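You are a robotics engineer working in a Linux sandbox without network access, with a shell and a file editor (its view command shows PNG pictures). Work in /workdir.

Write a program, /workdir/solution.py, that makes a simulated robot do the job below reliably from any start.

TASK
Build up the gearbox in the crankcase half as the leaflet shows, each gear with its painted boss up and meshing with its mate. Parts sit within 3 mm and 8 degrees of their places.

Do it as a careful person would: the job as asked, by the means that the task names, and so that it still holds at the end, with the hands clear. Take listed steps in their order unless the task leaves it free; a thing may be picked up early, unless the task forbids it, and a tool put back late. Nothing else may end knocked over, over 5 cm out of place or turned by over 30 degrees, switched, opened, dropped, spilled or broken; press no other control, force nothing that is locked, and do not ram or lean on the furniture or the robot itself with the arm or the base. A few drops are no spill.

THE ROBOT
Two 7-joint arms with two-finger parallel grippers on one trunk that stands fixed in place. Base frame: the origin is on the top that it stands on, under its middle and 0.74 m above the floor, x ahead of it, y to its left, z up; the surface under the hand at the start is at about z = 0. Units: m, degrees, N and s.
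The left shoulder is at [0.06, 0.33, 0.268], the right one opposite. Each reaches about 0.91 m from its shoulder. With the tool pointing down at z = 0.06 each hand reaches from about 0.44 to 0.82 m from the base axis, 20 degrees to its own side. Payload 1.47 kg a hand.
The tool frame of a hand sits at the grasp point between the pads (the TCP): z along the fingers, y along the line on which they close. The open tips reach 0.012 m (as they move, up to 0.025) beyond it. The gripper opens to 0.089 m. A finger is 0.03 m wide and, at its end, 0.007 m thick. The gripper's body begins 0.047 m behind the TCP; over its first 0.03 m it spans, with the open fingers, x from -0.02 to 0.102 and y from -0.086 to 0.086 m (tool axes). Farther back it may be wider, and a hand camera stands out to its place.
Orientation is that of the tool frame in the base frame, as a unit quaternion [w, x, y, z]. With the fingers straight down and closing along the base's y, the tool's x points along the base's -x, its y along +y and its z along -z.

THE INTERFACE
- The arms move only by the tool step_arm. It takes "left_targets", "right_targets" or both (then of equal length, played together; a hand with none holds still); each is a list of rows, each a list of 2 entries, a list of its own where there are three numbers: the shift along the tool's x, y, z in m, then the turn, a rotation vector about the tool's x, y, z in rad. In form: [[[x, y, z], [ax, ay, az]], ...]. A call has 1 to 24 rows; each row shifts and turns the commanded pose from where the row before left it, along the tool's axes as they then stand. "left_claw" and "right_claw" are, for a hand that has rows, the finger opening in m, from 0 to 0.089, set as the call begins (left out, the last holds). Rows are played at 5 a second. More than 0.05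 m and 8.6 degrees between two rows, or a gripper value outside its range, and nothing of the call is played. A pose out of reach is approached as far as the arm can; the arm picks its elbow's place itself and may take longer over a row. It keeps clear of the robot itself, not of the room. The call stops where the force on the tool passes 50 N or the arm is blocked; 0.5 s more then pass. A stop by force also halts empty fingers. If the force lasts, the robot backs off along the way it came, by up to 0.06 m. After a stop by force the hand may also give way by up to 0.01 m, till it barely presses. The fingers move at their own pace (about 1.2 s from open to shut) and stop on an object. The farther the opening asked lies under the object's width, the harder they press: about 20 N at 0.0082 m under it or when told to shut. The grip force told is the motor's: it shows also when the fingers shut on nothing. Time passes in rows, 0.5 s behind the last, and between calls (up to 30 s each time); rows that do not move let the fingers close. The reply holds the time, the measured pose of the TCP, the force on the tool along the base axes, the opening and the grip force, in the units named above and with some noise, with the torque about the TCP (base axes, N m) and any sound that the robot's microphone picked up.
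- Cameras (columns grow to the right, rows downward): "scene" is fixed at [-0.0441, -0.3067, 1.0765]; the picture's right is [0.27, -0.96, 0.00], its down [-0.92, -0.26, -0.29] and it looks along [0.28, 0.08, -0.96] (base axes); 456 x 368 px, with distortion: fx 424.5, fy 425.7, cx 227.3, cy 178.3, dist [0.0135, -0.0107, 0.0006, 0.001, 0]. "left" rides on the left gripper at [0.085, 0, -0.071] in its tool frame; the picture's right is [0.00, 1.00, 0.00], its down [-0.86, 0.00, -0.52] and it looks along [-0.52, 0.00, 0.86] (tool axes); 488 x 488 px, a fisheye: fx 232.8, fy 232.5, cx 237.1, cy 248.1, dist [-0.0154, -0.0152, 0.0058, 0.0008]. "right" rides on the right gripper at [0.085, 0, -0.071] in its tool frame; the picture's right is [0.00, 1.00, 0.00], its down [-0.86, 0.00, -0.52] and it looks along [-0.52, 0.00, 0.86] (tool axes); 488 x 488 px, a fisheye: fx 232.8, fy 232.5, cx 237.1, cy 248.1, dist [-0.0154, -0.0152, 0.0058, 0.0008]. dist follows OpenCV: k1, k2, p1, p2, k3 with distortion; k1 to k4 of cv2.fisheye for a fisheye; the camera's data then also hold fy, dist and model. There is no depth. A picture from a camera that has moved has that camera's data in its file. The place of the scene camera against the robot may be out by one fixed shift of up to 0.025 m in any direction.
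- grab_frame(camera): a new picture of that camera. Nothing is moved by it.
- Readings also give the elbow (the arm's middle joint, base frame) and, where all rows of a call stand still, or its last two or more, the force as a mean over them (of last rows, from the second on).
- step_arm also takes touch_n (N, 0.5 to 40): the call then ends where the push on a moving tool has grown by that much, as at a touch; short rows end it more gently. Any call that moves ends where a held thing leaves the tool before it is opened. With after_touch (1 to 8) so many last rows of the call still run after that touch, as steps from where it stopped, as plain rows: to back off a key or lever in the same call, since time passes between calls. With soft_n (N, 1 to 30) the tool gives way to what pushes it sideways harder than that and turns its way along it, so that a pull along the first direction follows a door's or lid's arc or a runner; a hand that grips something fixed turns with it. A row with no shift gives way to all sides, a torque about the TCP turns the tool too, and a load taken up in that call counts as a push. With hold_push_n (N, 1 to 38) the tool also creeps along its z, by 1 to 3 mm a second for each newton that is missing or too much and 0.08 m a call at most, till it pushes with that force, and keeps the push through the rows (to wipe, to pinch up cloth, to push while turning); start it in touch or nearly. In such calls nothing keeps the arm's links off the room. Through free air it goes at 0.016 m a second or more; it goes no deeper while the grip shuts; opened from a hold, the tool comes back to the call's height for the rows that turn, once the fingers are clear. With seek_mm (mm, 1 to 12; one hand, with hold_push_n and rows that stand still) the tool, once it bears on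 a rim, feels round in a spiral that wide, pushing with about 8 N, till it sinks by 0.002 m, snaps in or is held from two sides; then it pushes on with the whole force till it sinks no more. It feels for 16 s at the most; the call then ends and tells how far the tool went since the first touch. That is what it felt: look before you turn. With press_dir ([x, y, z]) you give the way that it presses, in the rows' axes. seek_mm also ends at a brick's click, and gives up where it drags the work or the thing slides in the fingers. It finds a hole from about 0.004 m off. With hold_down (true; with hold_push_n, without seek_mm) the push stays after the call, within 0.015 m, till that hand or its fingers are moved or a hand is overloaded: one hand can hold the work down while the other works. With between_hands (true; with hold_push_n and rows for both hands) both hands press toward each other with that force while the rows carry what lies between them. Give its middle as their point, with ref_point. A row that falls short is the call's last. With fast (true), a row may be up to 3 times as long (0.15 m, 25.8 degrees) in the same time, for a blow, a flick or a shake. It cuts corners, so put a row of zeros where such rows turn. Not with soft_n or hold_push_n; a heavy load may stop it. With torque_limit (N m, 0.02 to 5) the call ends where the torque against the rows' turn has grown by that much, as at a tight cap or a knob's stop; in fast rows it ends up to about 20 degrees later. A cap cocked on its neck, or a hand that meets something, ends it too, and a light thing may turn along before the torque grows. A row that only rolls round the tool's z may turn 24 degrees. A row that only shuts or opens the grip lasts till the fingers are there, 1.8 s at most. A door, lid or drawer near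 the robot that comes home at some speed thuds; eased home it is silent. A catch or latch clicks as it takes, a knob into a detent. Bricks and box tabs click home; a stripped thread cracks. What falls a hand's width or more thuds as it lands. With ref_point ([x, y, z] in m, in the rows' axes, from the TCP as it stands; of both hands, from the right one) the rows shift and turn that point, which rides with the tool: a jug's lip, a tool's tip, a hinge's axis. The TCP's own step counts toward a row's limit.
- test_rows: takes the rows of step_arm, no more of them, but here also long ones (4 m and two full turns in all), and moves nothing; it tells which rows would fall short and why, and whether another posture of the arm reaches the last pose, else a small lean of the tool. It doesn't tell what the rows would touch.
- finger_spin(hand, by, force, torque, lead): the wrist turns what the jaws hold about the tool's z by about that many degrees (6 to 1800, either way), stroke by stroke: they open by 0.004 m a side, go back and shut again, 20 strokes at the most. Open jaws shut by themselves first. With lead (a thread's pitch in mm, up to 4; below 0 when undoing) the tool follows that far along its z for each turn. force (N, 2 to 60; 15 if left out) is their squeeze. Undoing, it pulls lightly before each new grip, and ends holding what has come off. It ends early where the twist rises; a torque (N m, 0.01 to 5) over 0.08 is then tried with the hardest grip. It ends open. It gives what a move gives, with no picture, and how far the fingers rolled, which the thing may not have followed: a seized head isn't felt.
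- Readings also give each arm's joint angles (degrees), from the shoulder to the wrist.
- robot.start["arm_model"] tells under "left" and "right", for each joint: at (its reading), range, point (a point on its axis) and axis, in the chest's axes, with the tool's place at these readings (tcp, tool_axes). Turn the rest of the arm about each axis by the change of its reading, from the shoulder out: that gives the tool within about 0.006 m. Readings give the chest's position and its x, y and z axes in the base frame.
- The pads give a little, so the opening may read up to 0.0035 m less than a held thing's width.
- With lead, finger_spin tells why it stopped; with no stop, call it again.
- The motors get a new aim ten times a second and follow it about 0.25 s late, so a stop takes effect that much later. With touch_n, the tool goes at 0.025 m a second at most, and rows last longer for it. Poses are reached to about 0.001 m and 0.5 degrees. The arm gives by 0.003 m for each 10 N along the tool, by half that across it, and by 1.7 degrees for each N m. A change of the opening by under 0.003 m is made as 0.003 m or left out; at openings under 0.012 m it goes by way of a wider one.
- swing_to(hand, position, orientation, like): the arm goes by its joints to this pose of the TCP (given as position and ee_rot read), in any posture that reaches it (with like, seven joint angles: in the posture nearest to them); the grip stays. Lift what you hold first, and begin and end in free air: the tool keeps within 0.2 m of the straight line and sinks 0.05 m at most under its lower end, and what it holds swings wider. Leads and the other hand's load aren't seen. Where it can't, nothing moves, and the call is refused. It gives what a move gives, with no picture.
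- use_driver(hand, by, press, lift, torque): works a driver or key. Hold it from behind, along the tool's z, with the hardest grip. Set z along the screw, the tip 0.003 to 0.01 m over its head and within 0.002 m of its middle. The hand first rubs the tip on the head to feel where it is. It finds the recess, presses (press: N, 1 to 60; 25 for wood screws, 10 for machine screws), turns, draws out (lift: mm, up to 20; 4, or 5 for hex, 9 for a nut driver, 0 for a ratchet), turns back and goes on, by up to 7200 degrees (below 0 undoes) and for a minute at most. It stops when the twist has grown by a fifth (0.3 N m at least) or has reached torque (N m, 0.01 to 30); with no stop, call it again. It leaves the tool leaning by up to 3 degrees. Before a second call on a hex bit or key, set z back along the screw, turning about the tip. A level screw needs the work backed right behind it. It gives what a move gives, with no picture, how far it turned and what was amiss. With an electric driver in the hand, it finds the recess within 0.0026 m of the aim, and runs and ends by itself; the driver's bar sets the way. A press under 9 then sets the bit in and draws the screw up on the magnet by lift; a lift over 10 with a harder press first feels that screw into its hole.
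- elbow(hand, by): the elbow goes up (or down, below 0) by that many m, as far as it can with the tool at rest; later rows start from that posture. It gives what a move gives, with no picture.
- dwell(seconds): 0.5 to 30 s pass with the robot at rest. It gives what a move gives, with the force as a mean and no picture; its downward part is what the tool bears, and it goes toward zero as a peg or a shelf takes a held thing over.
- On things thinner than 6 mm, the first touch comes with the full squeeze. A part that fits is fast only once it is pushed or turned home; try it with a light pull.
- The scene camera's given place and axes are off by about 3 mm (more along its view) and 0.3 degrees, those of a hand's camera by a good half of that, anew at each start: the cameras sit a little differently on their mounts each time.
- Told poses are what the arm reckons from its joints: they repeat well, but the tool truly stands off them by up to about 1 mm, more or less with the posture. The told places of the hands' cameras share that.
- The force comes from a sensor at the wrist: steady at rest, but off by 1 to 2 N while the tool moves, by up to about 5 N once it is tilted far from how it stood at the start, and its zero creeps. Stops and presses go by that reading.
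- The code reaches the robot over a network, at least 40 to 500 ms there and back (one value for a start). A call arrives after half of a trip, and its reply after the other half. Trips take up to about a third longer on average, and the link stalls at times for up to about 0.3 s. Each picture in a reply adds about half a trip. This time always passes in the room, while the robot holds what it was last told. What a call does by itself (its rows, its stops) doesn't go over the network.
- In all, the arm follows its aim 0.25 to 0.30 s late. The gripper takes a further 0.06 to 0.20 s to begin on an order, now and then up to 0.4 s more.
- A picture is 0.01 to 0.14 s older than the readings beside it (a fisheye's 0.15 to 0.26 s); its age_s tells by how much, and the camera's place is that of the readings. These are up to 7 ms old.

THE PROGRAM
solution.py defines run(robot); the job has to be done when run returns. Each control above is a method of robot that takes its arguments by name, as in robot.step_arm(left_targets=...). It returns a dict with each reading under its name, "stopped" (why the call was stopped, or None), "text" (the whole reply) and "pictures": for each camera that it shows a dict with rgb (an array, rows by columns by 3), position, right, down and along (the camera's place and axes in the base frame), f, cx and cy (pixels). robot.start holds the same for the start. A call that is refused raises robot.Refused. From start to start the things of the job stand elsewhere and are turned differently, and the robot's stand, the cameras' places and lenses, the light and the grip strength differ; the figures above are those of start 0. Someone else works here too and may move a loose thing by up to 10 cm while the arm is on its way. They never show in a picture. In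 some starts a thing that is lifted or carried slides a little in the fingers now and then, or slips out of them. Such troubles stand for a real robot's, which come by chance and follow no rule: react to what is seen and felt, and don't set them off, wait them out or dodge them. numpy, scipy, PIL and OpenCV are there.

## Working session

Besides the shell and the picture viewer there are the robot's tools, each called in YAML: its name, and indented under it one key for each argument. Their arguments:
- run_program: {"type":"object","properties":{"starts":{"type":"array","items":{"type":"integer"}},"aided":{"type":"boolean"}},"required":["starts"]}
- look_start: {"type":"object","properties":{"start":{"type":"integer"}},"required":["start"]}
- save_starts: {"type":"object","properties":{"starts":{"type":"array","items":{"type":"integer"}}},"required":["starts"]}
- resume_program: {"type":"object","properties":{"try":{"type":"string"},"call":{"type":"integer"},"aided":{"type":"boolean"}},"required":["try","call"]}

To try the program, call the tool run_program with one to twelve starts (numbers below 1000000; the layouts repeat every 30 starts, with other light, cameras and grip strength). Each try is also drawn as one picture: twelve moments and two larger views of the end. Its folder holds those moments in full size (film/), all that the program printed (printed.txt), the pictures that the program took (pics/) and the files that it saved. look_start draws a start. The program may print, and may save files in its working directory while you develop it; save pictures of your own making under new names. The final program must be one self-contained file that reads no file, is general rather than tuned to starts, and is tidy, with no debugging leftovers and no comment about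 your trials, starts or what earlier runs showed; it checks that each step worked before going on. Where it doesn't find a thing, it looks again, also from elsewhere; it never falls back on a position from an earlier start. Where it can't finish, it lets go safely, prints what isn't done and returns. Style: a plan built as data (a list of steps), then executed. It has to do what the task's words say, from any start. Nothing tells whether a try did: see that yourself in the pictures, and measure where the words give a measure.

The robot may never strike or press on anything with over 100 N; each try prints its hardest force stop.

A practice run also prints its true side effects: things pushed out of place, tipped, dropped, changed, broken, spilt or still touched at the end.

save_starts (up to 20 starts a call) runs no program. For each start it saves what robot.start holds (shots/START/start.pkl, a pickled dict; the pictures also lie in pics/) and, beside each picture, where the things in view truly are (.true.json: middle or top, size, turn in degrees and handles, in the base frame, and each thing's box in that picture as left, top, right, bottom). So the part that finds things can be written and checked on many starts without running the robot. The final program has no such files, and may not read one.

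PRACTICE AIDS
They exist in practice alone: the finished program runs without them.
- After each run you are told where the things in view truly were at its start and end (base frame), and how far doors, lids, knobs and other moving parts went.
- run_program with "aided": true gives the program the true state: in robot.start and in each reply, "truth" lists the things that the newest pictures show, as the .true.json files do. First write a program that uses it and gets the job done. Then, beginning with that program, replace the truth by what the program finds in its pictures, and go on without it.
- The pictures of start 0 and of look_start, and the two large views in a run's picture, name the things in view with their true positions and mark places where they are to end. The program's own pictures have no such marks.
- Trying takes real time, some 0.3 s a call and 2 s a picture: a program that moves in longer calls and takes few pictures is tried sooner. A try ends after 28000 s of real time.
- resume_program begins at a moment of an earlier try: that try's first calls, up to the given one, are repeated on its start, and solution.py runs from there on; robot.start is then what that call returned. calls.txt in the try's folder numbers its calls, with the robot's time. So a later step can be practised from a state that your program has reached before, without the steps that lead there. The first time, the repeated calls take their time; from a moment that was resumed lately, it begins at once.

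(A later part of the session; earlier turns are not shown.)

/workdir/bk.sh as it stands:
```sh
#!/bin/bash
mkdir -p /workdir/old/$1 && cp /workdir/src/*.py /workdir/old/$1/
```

```bash
cd /workdir; ./bk.sh draft10; cat src/00_head.py src/05_hand.py src/10_view.py src/20_fit.py
```

```text
"""Builds up the gearbox in the crankcase half, step by step as the leaflet shows.

Lengths are in mm and angles in degrees; places are in the robot's base frame unless said otherwise.
"""
import copy
import itertools
from collections import Counter
from contextlib import suppress
from dataclasses import dataclass, field, replace
from functools import cache, cached_property, partial, reduce

import cv2
import numpy as np
from scipy import ndimage
from scipy.spatial.transform import Rotation

EAST, NORTH, UP = np.eye(3)


class Setback(Exception):
    """A step went wrong in a way that another attempt may mend. The blame counts against the grip that was tried."""

    def __init__(self, reason, blame=1.0):
        super().__init__(reason)
        self.blame = blame


# ---------------------------------------------------------------- geometry

def vec(*values):
    return np.array(values, float)


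def norm(v):
    return np.sqrt(np.einsum("...i,...i", v, v))


def unit(v):
    return v / (norm(v)[..., None] + 1e-12)


def wrap(angle):
    return (angle + 180) % 360 - 180


def azimuth(v):
    return np.degrees(np.arctan2(v[1], v[0]))


def heading(angle):
    return np.stack([np.cos(np.radians(angle)), np.sin(np.radians(angle)), 0 * angle], -1)


def between(a, b):
    return np.degrees(np.arccos(np.clip(a @ b, -1, 1)))


def turn(axis, angle=1.0):
    """The rotation about an axis by an angle, which the axis' length multiplies."""
    return Rotation.from_rotvec(np.radians(angle) * axis).as_matrix()


def turn_of(rotation):
    return Rotation.from_matrix(rotation).as_rotvec(degrees=True)


def swing(a, b):
    """The least rotation that takes one direction into another."""
    across = np.cross(a, b)
    if norm(across) < 1e-9:
        across = np.cross(a, EAST if abs(a[0]) < 0.9 else NORTH)
    return turn(unit(across), between(a, b))


def box_distance(points, low, high):
    beyond = np.maximum(low - points, points - high)
    return norm(np.maximum(beyond, 0)) + np.minimum(reduce(np.maximum, np.moveaxis(beyond, -1, 0)), 0)


def outline_distance(points, outline):
    """How far points lie outside an outline that runs clockwise, seen from above."""
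    flat, sides = points[..., None, :2] - outline, np.roll(outline, -1, 0) - outline
    share = np.clip((flat * sides).sum(-1) / (sides ** 2).sum(-1), 0, 1)
    across = flat - share[..., None] * sides
    nearest = norm(across).argmin(-1)[..., None]
    outward = across[..., 1] * sides[:, 0] - across[..., 0] * sides[:, 1]
    return np.take_along_axis(norm(across) * np.sign(outward), nearest, -1)[..., 0]


def corners_of(low, high):
    return np.array(list(itertools.product(*zip(low, high))))


@dataclass(eq=False)
class Pose:
    """A frame: its origin and its axes as columns."""
    at: np.ndarray
    axes: np.ndarray = field(default_factory=lambda: np.eye(3))

    @property
    def axis(self):
        return self.axes[:, 2]

    def __call__(self, points):
        return points @ self.axes.T + self.at

    def __mul__(self, other):
        return Pose(self(other.at), self.axes @ other.axes)

    def local(self, points):
        return (points - self.at) @ self.axes

    def inverse(self):
        return Pose(-self.at @ self.axes, self.axes.T)

    def shifted(self, by):
        return Pose(self.at + by, self.axes)

    def turned(self, rotation, about):
        return Pose(about + rotation @ (self.at - about), rotation @ self.axes)

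    def along(self, height):
        return self.at + height * self.axis


def upright_tool(at, camera_side):
    """The tool pointing down, with its camera standing out toward an azimuth."""
    return Pose(np.asarray(at, float), turn(UP, camera_side) @ np.diag([1.0, -1.0, -1.0]))


def lean_and_side(axes):
    """Splits a tool's orientation into its lean (a rotation vector) and its camera's azimuth."""
    lean = swing(-UP, axes[:, 2])
    return turn_of(lean), azimuth(lean.T @ axes[:, 0])




# ---------------------------------------------------------------- the gripper's shape

WIDE_OPEN = 89.0
CAMERA_BOXES = 2
WRIST = 247.0
WRIST_BOX = vec(-45, -45, -WRIST - 50), vec(45, 45, -230)


def tip_reach(opening):
    """How far the finger tips stand beyond the TCP: they swing on links."""
    return np.sqrt(55 ** 2 - (opening / 2 - 9) ** 2) - 29.7


def hand_boxes(opening):
    """The gripper as boxes in the tool's frame: the fingers first, the camera and its bracket last."""
    half, tip = opening / 2, tip_reach(opening)
    finger = [((-15, half, tip - 12), (15, half + 7.5, tip)),
              ((-15, half, tip - 45), (15, half + 13, tip - 12)),
              ((-9, half + 3, tip - 68), (9, half + 35, tip - 42)),
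              ((-9, 20, -100), (9, max(64, half + 43), tip - 60))]
    boxes = [box for (x0, y0, z0), (x1, y1, z1) in finger
             for box in (((x0, y0, z0), (x1, y1, z1)), ((x0, -y1, z0), (x1, -y0, z1)))]
    boxes += [((-21, -52, -80), (30, 52, -47)),
              ((-40, -52, -230), (40, 52, -80)),
              ((-60, -15, -127), (-30, 15, -78)),
              ((35, -12, -125), (90, 12, -90)),
              ((70, -14, -104), (108, 14, -62))]
    return np.array(boxes, float)


@cache
def hand_points(opening):
    """Points all over the gripper and the wrist, closer together on the fingers."""
    points = []
    for low, high in [*hand_boxes(opening), WRIST_BOX]:
        pitch = 5 if high[2] > -30 else 10 if high[2] > -200 else 30
        lines = [np.linspace(a, b, int(np.ceil((b - a) / pitch)) + 1) for a, b in zip(low, high)]
        grid = np.stack(np.meshgrid(*lines), -1).reshape(-1, 3)
        points.append(grid[box_distance(grid, low, high) > -0.1])
    return np.concatenate(points)
# ---------------------------------------------------------------- cameras

CAMERA_IN_TOOL = vec(85, 0, -70.5)

# Each tint covers a stretch of the plane of log(red / green) and log(blue / green). The last two are background.
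GREY, RED, YELLOW, BLUE, ORANGE, BACKGROUND = range(6)
TINT_STRETCHES = np.array([((0, 0.06), (0.05, -0.05)), ((0.42, -0.03), (1.2, -0.1)), ((0.1, -0.46), (0.2, -1.5)),
                           ((-0.07, 0.28), (-0.6, 0.75)), ((0.26, -0.12), (0.55, -0.42)),
                           ((0.17, -0.24), (0.26, -0.32)), ((-0.16, -0.11), (-0.35, -0.2))], np.float32)
TINT_WIDTHS = np.float32([0.08, 0.06, 0.06, 0.06, 0.04, 0.035, 0.035])
CHROMA_SCALE, GRAIN_SCALE = 80, 1000
# How much each tint seen (columns) speaks for the one expected (rows). Bare steel may mirror wood or brass.
# The last row is for steel in front of other metal, where only paint tells anything.
UNTOLD, UNPAINTED = 0.6, 6
TINT_SUPPORT = np.float32([(1, -1, -0.4, -1, 0.2, 0.2), (0, 1, -1, -1, 0.5, 0), (0, -1, 1, -1, 0, 0.1),
                           (0, -1, -1, 1, -1, 0), (0, 0.5, -0.5, -1, 1, 0.1), (0, 0, 0, 0, 0.2, 1),
                           (UNTOLD, -0.3, UNTOLD, -0.3, UNTOLD, UNTOLD)])


def tint_table():
    """How likely each tint is, all over that plane."""
    chroma = (np.moveaxis(np.indices((256, 256), np.float32), 0, -1) - 127.5) / CHROMA_SCALE
    likeness = []
    for (first, last), width in zip(TINT_STRETCHES, TINT_WIDTHS):
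        share = np.clip((chroma - first) @ (last - first) / norm(last - first) ** 2, 0, 1)
        likeness.append((1 + (norm(chroma - first - share[..., None] * (last - first)) / width) ** 2) ** -2)
    return np.dstack([*likeness[:BACKGROUND], sum(likeness[BACKGROUND:])]) / sum(likeness)[..., None]


TINT_TABLE = tint_table()


@dataclass(eq=False)
class View:
    """A picture of a hand's fisheye camera, with the hand's pose and opening.

    It is corrected for the camera's mount (shift and turn in its own axes, shift in the base's) and for its colour cast.
    Where it is compared with a former view, only its fresh pixels count.
    """
    picture: dict
    tool: Pose
    gap: float
    mount: np.ndarray
    white: np.ndarray
    fresh: np.ndarray = None

    def __post_init__(self):
        picture = self.picture
        axes = np.array([picture["right"], picture["down"], picture["along"]], float).T
        self.told = Pose(1000 * np.array(picture["position"], float), Rotation.from_matrix(axes).as_matrix())
        self.pose = (self.told * Pose(self.mount[:3], turn(self.mount[3:6]))).shifted(self.mount[6:])
        self.focal = vec(picture["f"], picture["fy"])
        self.centre = vec(picture["cx"], picture["cy"])
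        self.lens = [float(k) for k in picture["dist"]]

    @cached_property
    def smooth(self):
        return cv2.GaussianBlur(np.float32(self.picture["rgb"])[..., :3] / np.float32(self.white), (0, 0), 0.6)

    @cached_property
    def free(self):
        """Where the picture shows the room rather than the lens' rim or the hand itself."""
        free = np.zeros(np.shape(self.picture["rgb"])[:2], np.uint8)
        cv2.circle(free, tuple(self.centre.astype(int).tolist()), int(1.07 * self.focal[0]), 1, -1)
        for low, high in hand_boxes(self.gap)[:-CAMERA_BOXES]:
            corners = self.tool(corners_of(low, high))
            cv2.fillConvexPoly(free, cv2.convexHull(self.project(corners).astype(np.int32)), 0)
        return cv2.erode(free, np.ones((3, 3), np.uint8), borderValue=0) > 0

    @cached_property
    def chroma(self):
        logs = np.log(self.smooth + 4)
        return np.uint8(np.clip(128 + CHROMA_SCALE * (logs[..., ::2] - logs[..., 1:2]), 0, 255))

    def tints(self, cells):
        """How likely some pixels are to be of each tint."""
        tints, plain = TINT_TABLE[tuple(np.moveaxis(self.chroma[cells], -1, 0))], np.arange(BACKGROUND + 1) == BACKGROUND
        return tints if self.fresh is None else plain + self.fresh[cells][..., None] * (tints - plain)

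    @cached_property
    def grain(self):
        """For each pixel, the doubled angle across its edge, as a vector that is the longer the clearer the edge."""
        down, right = np.gradient(np.sqrt(self.smooth), axis=(0, 1))
        doubled = np.stack([(right ** 2 - down ** 2).mean(2), (2 * right * down).mean(2)], -1)
        energy = (right ** 2 + down ** 2).mean(2)
        usual = 0.6 * energy + 0.4 * cv2.dilate(energy, np.ones((5, 5), np.uint8)) + 0.02
        weight = 1 if self.fresh is None else cv2.dilate(self.fresh, np.ones((3, 3), np.uint8))
        return np.int16(GRAIN_SCALE * doubled * (weight / usual)[..., None])

    @cached_property
    def broad_grain(self):
        return np.int16(1.4 * cv2.GaussianBlur(self.grain, (0, 0), 2))

    def cells(self, pixels):
        """The rows and columns of the nearest pixels."""
        whole = np.clip(pixels + 0.5, 0, len(self.free) - 1).astype(np.intp)
        return whole[..., 1], whole[..., 0]

    def shows(self, pixels):
        return self.free[self.cells(pixels)]

    def against(self, former, level):
        """This view with all that it has in common with a former one, from about the same place, as background."""
        rays = self.rays()
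        ground = self.pose.at + rays * (level - self.pose.at[2]) / np.minimum(rays[..., 2:], -0.1)
        ratio = np.log((replace(self).smooth + 12) / (sample(replace(former).smooth, former.project(ground)) + 12))
        ratio -= cv2.GaussianBlur(np.clip(ratio, -0.1, 0.1), (0, 0), 20)
        change = cv2.morphologyEx(cv2.GaussianBlur(norm(ratio), (0, 0), 1), cv2.MORPH_CLOSE, np.ones((5, 5), np.uint8))
        return replace(self, fresh=np.clip((change - 0.1) / 0.15, 0, 1))

    def rays(self):
        """The direction in which each pixel looks."""
        flat = (np.moveaxis(np.indices(self.free.shape)[::-1], 0, -1) - self.centre) / self.focal
        angle = norm(flat)[..., None]
        angle = angle / self.stretch(angle / self.stretch(angle))
        return np.dstack([unit(flat) * np.sin(angle), np.cos(angle)]) @ self.pose.axes.T

    def stretch(self, angle):
        square = angle * angle
        k1, k2, k3, k4 = self.lens
        return 1 + square * (k1 + square * (k2 + square * (k3 + square * k4)))

    def project(self, points):
        local = self.pose.local(points)
        off_axis = np.hypot(local[..., 0], local[..., 1]) + 1e-9
        angle = np.minimum(np.arctan2(off_axis, local[..., 2]), 1.5)
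        return self.centre + self.focal * local[..., :2] * (angle * self.stretch(angle) / off_axis)[..., None]


# ---------------------------------------------------------------- fitting edges

@dataclass(eq=False)
class Edges:
    """Points on edges, with the edges' directions. Polarity is 1 where the left side is the brighter, 0 if unknown."""
    points: np.ndarray
    tangents: np.ndarray
    polarity: np.ndarray

    def placed(self, pose):
        return Edges(pose(self.points), self.tangents @ pose.axes.T, self.polarity)

    def only(self, kept):
        return Edges(self.points[kept], self.tangents[kept], self.polarity[kept])


def joined(pieces):
    return Edges(*(np.concatenate([getattr(piece, name) for piece in pieces])
                   for name in ("points", "tangents", "polarity")))


def arc(centre, radius, polarity=0, first=0, last=360, pitch=2.0):
    count = max(6, int(np.radians(last - first) * radius / pitch))
    angles = np.radians(first + (last - first) * (np.arange(count) + 0.5) / count)
    outward = np.stack([np.cos(angles), np.sin(angles), 0 * angles], 1)
    return Edges(centre + radius * outward, np.cross(UP, outward), np.full(count, polarity))


def line(a, b, polarity=0, pitch=2.0):
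    count = max(1, int(norm(b - a) / pitch))
    share = (np.arange(count)[:, None] + 0.5) / count
    return Edges(a + share * (b - a), np.tile(unit(b - a), (count, 1)), np.full(count, polarity))


def polygon(corners, polarity=0, pitch=2.0):
    return joined([line(a, b, polarity, pitch) for a, b in zip(corners, np.roll(corners, -1, 0))])


def sample(image, pixels):
    """An image's values at an array of pixel places of any shape."""
    flat = pixels.reshape(-1, 2).astype(np.float32)
    padded = np.zeros((len(flat) // 512 + 1, 512, 2), np.float32)
    padded.reshape(-1, 2)[:len(flat)] = flat
    values = cv2.remap(image, padded, None, cv2.INTER_LINEAR)
    return values.reshape(-1, *image.shape[2:])[:len(flat)].reshape(pixels.shape[:-1] + image.shape[2:])


def seek_edges(view, edges, reach):
    """Seeks each edge in the picture, within a reach in pixels.

    Gives how far off it is found, how fast a shift of its point would make up for that, and how clear it is.
    """
    pixels = view.project(edges.points)
    along = unit(view.project(edges.points + 0.1 * edges.tangents) - pixels)
    across = np.stack([along[:, 1], -along[:, 0]], 1)
    steps = np.arange(-reach - 0.75, reach + 0.76, 0.25)
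    track = pixels[:, None] + steps[:, None] * across[:, None]
    profile = sum(sample(view.smooth, track + side * along[:, None]) for side in (-1, 0, 1)) / 3
    rise, steps = profile[:, 4:] - profile[:, :-4], steps[2:-2]
    polarity = edges.polarity[:, None]
    strength = np.where(polarity == 0, norm(rise) / np.sqrt(3), np.maximum(rise.mean(2) * polarity, 0))
    before, here, after = strength[:, :-2], strength[:, 1:-1], strength[:, 2:]
    merit = np.sqrt(here) * ((here >= before) & (here > after)) * np.exp(-0.5 * (steps[1:-1] / reach) ** 2)
    best = np.arange(len(pixels)), merit.argmax(1)
    before, here, after = before[best], here[best], after[best]
    offset = steps[1:-1][best[1]] + 0.25 * np.clip(0.5 * (before - after) / (before - 2 * here + after - 1e-9), -1, 1)
    clearness = np.clip((here - 2) / 8, 0, 1) * (merit[best] > 0) * view.shows(pixels)
    slope = np.stack([((view.project(edges.points + 0.1 * axis) - pixels) * across).sum(1) for axis in np.eye(3)], 1)
    return offset, 10 * slope, clearness


def robust_step(slopes, offsets, weights, reach, stiffness, strain):
    """The change of the unknowns that best makes up the offsets, against springs that are strained already."""
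    step = np.zeros(slopes.shape[1])
    for softness in (2, 1, 1, 1):
        weighted = slopes.T * (weights / (1 + (4 * (offsets - slopes @ step) / (reach * softness)) ** 2))
        step = np.linalg.solve(weighted @ slopes + stiffness, weighted @ offsets - stiffness @ strain)
    return step


def rigid_slopes(slope, points, about):
    """Slopes by a body's shift and by its turn about a point."""
    return np.hstack([slope, np.radians(np.cross(points - about, slope))])
```

```bash
cd /workdir; cat src/60_plan.py src/80_job.py
```

```text
# ---------------------------------------------------------------- the plan

@dataclass(frozen=True, eq=False)
class Step:
    """One part to fit: where its foot ends in the case's frame, and the height at which it enters its seat.

    Some parts go over a shaft. Each is pushed home with a force, in N: in the fingers, or by tamping it afterwards.
    """
    page: int
    name: str
    shape: Shape
    seat: np.ndarray
    foot: float
    mouth: float
    push: float
    shaft: Shape = None
    tamped: bool = False

    def home(self, case):
        return case * Pose(vec(*self.seat[:2], self.foot), turn(UP, 90))

    def handed_in(self, case):
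        """Where the fingers let go of the part."""
        return at_height(self.home(case), self.mouth if self.tamped else self.foot)


SHAFT_TOP = 141
PLAN = [
    Step(2, "main shaft's bearing", BEARING, MAIN_SEAT, 50, 56, 18, tamped=True),
    Step(2, "lay shaft's bearing", BEARING, LAY_SEAT, 50, 56, 18, tamped=True),
    Step(3, "main shaft", MAIN_SHAFT, MAIN_SEAT, 38, 61, 8),
    Step(3, "lay shaft", LAY_SHAFT, LAY_SEAT, 38, 61, 8),
    Step(4, "white lay gear", gear(34, GREY), LAY_SEAT, 63, SHAFT_TOP, 4, LAY_SHAFT),
    Step(5, "red main gear", gear(17, RED), MAIN_SEAT, 79, SHAFT_TOP, 4, MAIN_SHAFT),
    Step(5, "red lay gear", gear(31, RED), LAY_SEAT, 79, SHAFT_TOP, 4, LAY_SHAFT),
    Step(6, "yellow main gear", gear(20, YELLOW), MAIN_SEAT, 95, SHAFT_TOP, 4, MAIN_SHAFT),
    Step(6, "yellow lay gear", gear(28, YELLOW), LAY_SEAT, 95, SHAFT_TOP, 4, LAY_SHAFT),
    Step(7, "blue main gear", gear(26, BLUE), MAIN_SEAT, 111, SHAFT_TOP, 4, MAIN_SHAFT),
    Step(7, "blue lay gear", gear(22, BLUE), LAY_SEAT, 111, SHAFT_TOP, 4, LAY_SHAFT),
    Step(8, "main shaft's thrust washer", WASHER, MAIN_SEAT, 127, SHAFT_TOP, 2, MAIN_SHAFT),
    Step(8, "lay shaft's thrust washer", WASHER, LAY_SEAT, 127, SHAFT_TOP, 2, LAY_SHAFT),
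    Step(9, "shift drum", DRUM, DRUM_BOSS, 38, 56, 8),
    Step(9, "kick start spindle", SPINDLE, KICK_BOSS, 38, 56, 8),
    Step(10, "far dowel", DOWEL, FAR_LUG, 50, 58, 7),
    Step(10, "near dowel", DOWEL, NEAR_LUG, 50, 58, 7),
    Step(10, "oil strainer", STRAINER, SLOT, 36, 50, 7),
]

# Where the board's holders can take a part's foot, in the case's frame.
BERTHS = [(shape, vec(x, y, z)) for shape, x, ys, z in [
    (MAIN_SHAFT, 92, (188, 238), 13), (LAY_SHAFT, 92, (188, 238), 13), (WASHER, -71, (193, 253), 20),
    (STRAINER, -126, (-227,), 12), (DOWEL, -126, (-302, -352), 12)] for y in ys]

# Where each hand looks from, in the case's frame: the TCP and its camera's side. The first four show the case.
SURVEY = {"left": [(-20, -10, 190, -100), (-20, -10, 150, -10), (-10, 15, 190, -10), (-20, -10, 190, 70),
                   (-140, 130, 220, 20), (-60, 300, 220, -100), (60, 200, 220, -90), (75, 300, 220, 0), (20, 320, 220, 90)],
          "right": [(10, -25, 190, 170), (-20, -30, 190, 100), (-20, -30, 150, 10), (-20, -30, 190, -70),
                    (-140, -150, 220, 0), (-50, -280, 220, 100), (60, -290, 220, 0), (0, -310, 220, -90)]}
WORK_AREA = vec(-330, -480, 0), vec(290, 480, 124)
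CASE_AREA = vec(-124, -176, 20), vec(140, 172, 168)

# Where a hand holds a part out to the other one, with the part's top toward the taker.
HANDOVERS = {side: [Pose(vec(320, y, 235), turn(EAST, sign * slant)) for y in (0, -120, 120) for slant in (90, 68, 45)]
             for side, sign in (("left", 1), ("right", -1))}


# ---------------------------------------------------------------- fitting the parts

ATTEMPTS = 16
TAMPING_GAP = 20
MOST_SLIDE = 40
MADE_OUT = 0.4


class Fitter:
    """Carries out the plan's steps."""

    def __init__(self, bench):
        self.bench = bench

    def fit(self, step):
        """Fits one part, with fresh attempts after setbacks. Tells whether it sits."""
        self.bench.doubted.clear()
        for _ in range(ATTEMPTS):
            try:
                self.let_go()
                if part := self.recover(step) or self.advance(step):
                    self.confirm(step, part)
                    return True
            except Setback as setback:
                print(f"{step.name}: {setback}")
        return False

    def recover(self, step):
        """Looks for the parts that are sought, ever more widely. Gives the step's part if that is at its seat."""
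        bench, home = self.bench, step.home(self.bench.case)
        lost = [part for part in bench.parts if not part.pose and part.lost_at is not None]
        for part in lost:
            if part.shape is step.shape and norm((part.lost_at - home.at)[:2]) < 40:
                rise, score = bench.look_at_seat(step, part)
                if score > SEATED + 0.06 + 0.01 * rise:
                    part.find(home.shifted(rise * UP), score)
                    part.sought = False
                    return part
        for part in lost:
            spot, part.lost_at = part.lost_at, None
            if part.sought:
                bench.search_round(spot)
        if any(part.sought for part in lost) or not bench.loose(step.shape):
            bench.search_changes()
        if all(part.sought and part.refuted for part in bench.loose(step.shape)):
            bench.search_all()
        for part in bench.loose():
            part.sought = False
        return None

    def advance(self, step):
        """Makes one carry toward a step's end. Gives the part if it has been put in its seat."""
        home = step.handed_in(self.bench.case)
        carry = self.choose(step.shape, home)
        TRACE("carry", carry, carry.target is home)
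        try:
            self.pick(carry)
            if carry.target.at[2] > IN_THE_AIR:
                carry = self.hand_over(carry, home)
            if carry.target is not home:
                return self.set_down(carry)
            self.insert(step, carry)
        except Setback as setback:
            carry.part.mishaps[carry.arm, carry.grip] += setback.blame
            raise
        return carry.part

    def choose(self, shape, home):
        """The next carry for one of the parts of a shape."""
        bench = self.bench
        parts = [part for part in bench.loose(shape) if norm((part.middle - home.at)[:2]) < 15] or bench.loose(shape)
        if carry := Choice(bench, home).best(parts):
            return carry
        for part in parts:
            part.refute()
        raise Setback("no grip on it is in reach" if parts else "it is nowhere to be seen")

    def hand_over(self, give, home):
        """Holds the part out, and lets the other hand take it. Gives that hand's carry."""
        bench, giver, part = self.bench, give.arm, give.part
        bench.travel(giver, give.placing(give.target))
        views, part.pose = [giver.look()], give.pose
        for _ in range(3):
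            if not self.see_held(give, *views):
                raise Setback("it cannot be made out in the fingers")
            if len(views) > 1 and between(give.pose.axis, part.pose.axis) < 7:
                break
            part.pose = give.pose
            if not (take := Choice(bench, home).taken_over(give)):
                raise Setback("the other hand cannot take it over")
            bench.travel(take.arm, take.pick.shifted(-80 * take.pick.axis), take.grip.opening)
            views.append(take.arm.look())
            give.check()
        TRACE("carry", take, take.target is home)
        pick, part.pose = moved_with(take.pick, part.pose, give.pose, not part.shape.round), give.pose
        self.grip(take, pick)
        self.release(give)
        giver.move(giver.tool.shifted(-70 * giver.tool.axis))
        take.check()
        return take

    def pick(self, carry):
        """Looks at the part from two sides, grips it and lifts it."""
        bench, part, arm, shape, grip = self.bench, carry.part, carry.arm, carry.part.shape, carry.grip
        side = lean_and_side(carry.pick.axes)[1] - 80 * np.sign(arm.twist(carry.pick))
        overview = bench.view_from(arm, vec(*part.middle[:2], max(LOOK_HEIGHT - 40, part.solid.high[2] + 110)), side)
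        if not bench.review([overview], part.middle):
            raise Setback("something is not where it was", 0)
        bench.travel(arm, stood_off(carry.pick, part, grip.width), grip.opening)
        close_up = arm.look()
        pose, score = either_way(shape, carry.source, [overview, close_up], bench.solids(part))
        close = Sight(shape, pose, close_up, bench.solids(part))
        TRACE("inspect", part, pose, score, rate([close], [pose])[0])
        if score < part.bar or close.share > 0.5 and rate([close], [pose])[0] < part.bar - 0.1:
            part.refute()
            raise Setback("it is not where it was", 0.2)
        part.pose = pose
        pick = moved_with(carry.pick, carry.source, pose, not shape.round)
        if norm(pose.at - carry.source.at) > 6 or between(pick.axis, carry.pick.axis) > 7:
            raise Setback("it lies otherwise than it seemed", 0.2)
        self.grip(carry, pick)
        stopped = arm.move(arm.tool.shifted(25 * UP), 5, touch_n=10)
        carry.check()
        if stopped:
            arm.move(pick, 3, touch_n=4)
            self.release(carry)
            raise Setback("it is caught on something")

    def grip(self, carry, pick):
        """Goes down over the part by feel, and shuts the fingers on it."""
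        part, arm, grip = carry.part, carry.arm, carry.grip
        above = stood_off(pick, part, grip.width)
        arm.move(above.shifted(14 * pick.axis))
        arm.move(pick.shifted(grip.sink * pick.axis), 1.5 if grip.sink else 4, touch_n=4)
        if (pick.at - arm.tool.at) @ pick.axis > 2.5:
            arm.move(above, 10)
            raise Setback("the fingers met something")
        arm.set_fingers(grip.width - grip.squeeze)
        TRACE("closed", arm, pick)
        if not arm.pinches(grip.width):
            arm.set_fingers(max(arm.gap + grip.play, grip.opening))
            arm.move(above, 10)
            part.refute()
            raise Setback("the fingers did not close on it")
        carry.grasp(part.pose)

    def see_held(self, carry, *views):
        """Measures how the part lies in the fingers, as it may have slid or swung. Tells whether it is made out.

        A short part that hangs level in a good grip hardly swings before it has borne on something.
        """
        shape, tool = carry.part.shape, carry.arm.tool
        solids = self.bench.solids(carry.part)

        def sights_at(pose):
            return [Sight(shape, pose, view, solids + [hand_solid(tool, carry.arm.gap)] * (view is not views[0])) for view in views]

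        expected, pinch = tool * carry.held, tool(carry.pinch)
        steady = shape.height <= 20 and carry.grip.cost < 2 and carry.source.axis[2] * expected.axis[2] > 0.99 and not carry.borne
        downs = [tool.axes @ unit(-UP @ pose.axes * (1, 0, 1)) for pose in (tool, carry.pick)]
        slips = list(itertools.product(downs, range(-3, int(min(shape.height + 8, MOST_SLIDE))), (0, -1, 1)))
        poses, odds = [], []
        for angle in 0, -5, 5, -11, 11, -18, 18, -26, 26, -35, 35, -45, 45:
            swung = expected.turned(turn(tool.axes[:, 1], angle), pinch)
            poses += [swung.shifted(slide * down + aside * np.cross(tool.axes[:, 1], down)) for down, slide, aside in slips]
            odds += [0.002 * abs(slide) + 0.03 * abs(aside) + (0.08 if steady else 0.01) * np.sqrt(abs(angle))
                     for _, slide, aside in slips]
        pose = poses[(rate(sights_at(expected), poses) - odds).argmax()]
        sights = sights_at(pose)
        pose, _ = fit_pose(sights, pose, (1, 0.3, 1, 0.5, 0.7 if steady else 2, 0.1), axes=tool.axes)
        score = max(sight.rate(pose.at[None], pose.axes[None])[0] for sight in sights)
        TRACE("held", views[0], carry, pose, score)
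        if score > MADE_OUT:
            carry.held = tool.inverse() * pose
        return score > MADE_OUT

    def see_mouth(self, step, carry, view):
        """The part's pose at home and where it enters its seat, as a view from close by shows them."""
        bench = self.bench
        home = step.home(bench.case_in(view, carry.arm))
        mouth = at_height(home, step.mouth)
        for shaft in bench.parts:
            if shaft.shape is step.shaft:
                solids = bench.solids(shaft, carry.part) + [Part(step.shape, carry.pose).solid]
                pose, _ = fit_pose([Sight(shaft.shape, shaft.pose, view, solids)], shaft.pose, (1, 1, 0.01, 1, 1, 0.01))
                mouth = Pose(vec(*pose.along(shaft.shape.height)[:2], step.mouth), home.axes)
        TRACE("mouth", home.at - step.home(bench.case).at, mouth.at - at_height(home, step.mouth).at)
        return home, mouth

    def insert(self, step, carry):
        """Brings the part over its seat, aims by sight, lowers it by feel and lets go of it."""
        bench, arm, hover = self.bench, carry.arm, 20 if step.shaft else 30
        for _ in range(4):
            over = carry.placing(at_height(carry.target, step.mouth + hover))
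            toward_camera = unit((over(CAMERA_IN_TOOL) - carry.target.at) * (1, 1, 0))
            bench.travel(arm, over.shifted(-30 * toward_camera) if step.shaft else over)
            view = arm.look()
            if not self.see_held(carry, view):
                raise Setback("it cannot be made out in the fingers")
            place, solids = carry.placing(carry.target), bench.solids(carry.part)
            if between(place.axis, over.axis) > 8 or gaps_along(solids, hand_points(carry.grip.opening), [place]).min() < -1.5:
                if not carry.divert([carry.target], solids):
                    raise Setback("it has shifted too far in the fingers")
                continue
            home, mouth = self.see_mouth(step, carry, view)
            arm.move(at_height(carry.placing(mouth), max(arm.tool.at[2], carry.placing(mouth).at[2] + 14)))
            if self.lower(step, carry, mouth, home):
                carry.part.pose = home
                return self.release(carry)
            arm.move(arm.tool.shifted((step.mouth + hover - carry.pose.at[2]) * UP), 5, touch_n=15)
            carry.check()
        raise Setback("it does not go in")

    def lower(self, step, carry, mouth, home):
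        """Lowers the part till it bears; feels for the hole on a rim, and turns a gear till its teeth mesh."""
        arm, depth, carry.borne = carry.arm, step.mouth - step.foot, True

        def left():
            carry.check()
            return carry.pose.at[2] - step.foot

        if not arm.move(carry.placing(mouth.shifted(6 * UP)), 5, touch_n=4):
            way = straight(arm.tool, carry.placing(mouth.shifted(-min(6, depth) * UP)), 4)
            way += straight(way[-1], carry.placing(home.shifted(-2 * UP)), 5)
            arm.play(arm.rows(way), touch_n=3)
        TRACE("down", carry, left())
        if left() > depth - 3:
            arm.press(3)
        if left() > depth - min(3, depth / 4):
            arm.press(5, seek_mm=3)
            TRACE("seek", carry, left())
        if 10 < left() < depth - 2:
            arm.move(arm.tool.shifted(-(left() + 2) * UP), 5, touch_n=6)
            TRACE("on", carry, left())
        for sense in (1, -1, -1, 1) if step.shaft and step.shape.teeth else ():
            if 3 < left() < depth - 10:
                arm.press(3, [arm.tool.turned(turn(UP, sense * angle), carry.pose.at) for angle in range(2, 25, 2)])
                TRACE("twist", carry, left())
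        if step.tamped:
            return left() < depth + 4
        arm.press(step.push)
        TRACE("push", carry, left())
        if 2 < left() < 0.6 * depth:
            self.see_held(carry, arm.look())
        return left() < 0.6 * depth

    def release(self, carry):
        """Opens the fingers and draws them off the part."""
        arm = carry.arm
        arm.set_fingers(carry.grip.opening)
        arm.carry = None
        arm.move(stood_off(arm.tool, carry.part, carry.grip.width), 10)

    def tamp(self, step):
        """Pushes a part home with the finger tips, after rubbing it round if it stands proud."""
        bench, top = self.bench, step.home(self.bench.case).along(step.shape.height + tip_reach(TAMPING_GAP))
        arm = min(bench.arms, key=lambda arm: norm(arm.tool.at - top))
        home = upright_tool(top, lean_and_side(arm.tool.axes)[1])
        bench.travel(arm, home.shifted(16 * UP), TAMPING_GAP)
        arm.move(home.shifted(-2 * UP), 3, touch_n=3)
        TRACE("tamp", arm.tool.at - top)
        if arm.tool.at[2] > top[2] + 1.5:
            arm.press(4, [arm.tool.shifted(2 * np.sin(np.radians(angle / 4)) * heading(angle)) for angle in range(30, 721, 30)])
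        arm.press(step.push)
        TRACE("tamp", arm.tool.at - top)
        arm.move(home.shifted(30 * UP))

    def confirm(self, step, part):
        """Checks by sight that the part sits at home."""
        if step.tamped:
            self.tamp(step)
        rise, score = self.bench.look_at_seat(step, part)
        if score < SEATED + 0.01 * max(rise - 4, 0):
            part.lose(part.middle)
            raise Setback("it is not to be seen at its seat")
        part.seated = rise < 4
        part.pose = step.home(self.bench.case).shifted(0 if part.seated else rise * UP)
        part.expect(score)
        if not part.seated:
            raise Setback(f"it stands {rise} mm proud")

    def set_down(self, carry):
        """Puts the part down at its target, by feel."""
        arm = carry.arm
        self.bench.travel(arm, carry.placing(carry.target.shifted(30 * UP)))
        self.see_held(carry, arm.look())
        arm.move(at_height(carry.placing(carry.target), max(arm.tool.at[2], carry.placing(carry.target).at[2] + 14)))
        if not arm.move(carry.placing(carry.target.shifted(5 * UP)), 5, touch_n=4):
            arm.move(carry.placing(carry.target.shifted(-4 * UP)), 1.5, touch_n=2)
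        carry.check()
        carry.part.pose = carry.target
        self.release(carry)

    def let_go(self):
        """Puts aside what a hand still holds after a setback: upright if it can, else as it lay."""
        for carry in [arm.carry for arm in self.bench.arms if arm.carry]:
            carry.check()
            carry.part.pose, solids = carry.pose, self.bench.solids(carry.part)
            if not any(carry.divert(self.bench.free_places(carry.part, axes), solids) for axes in (np.eye(3), carry.source.axes)):
                carry.target, carry.place = carry.source, carry.pick
            self.set_down(carry)

    def finish(self):
        """Leaves the hands empty and clear of the work."""
        for _ in range(3):
            try:
                self.let_go()
                for arm in self.bench.arms:
                    self.bench.travel(arm, arm.rest)
                return
            except Setback as setback:
                print(setback)


def stood_off(tool, part, opening):
    """The tool drawn back along itself till the finger tips are well clear of a part."""
    return tool.shifted((tool.local(part.pose(part.shape.skin))[:, 2].min() - tip_reach(opening) - 22) * tool.axis)


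def run(robot):
    bench = Bench(robot)
    fitter, undone = Fitter(bench), list(PLAN)
    try:
        bench.survey()
        while undone and fitter.fit(undone[0]):
            undone.pop(0)
    except Setback as setback:
        print(setback)
    fitter.finish()
    print("Not done: " + ", ".join(step.name for step in undone) if undone else "The gearbox is built up.")
```

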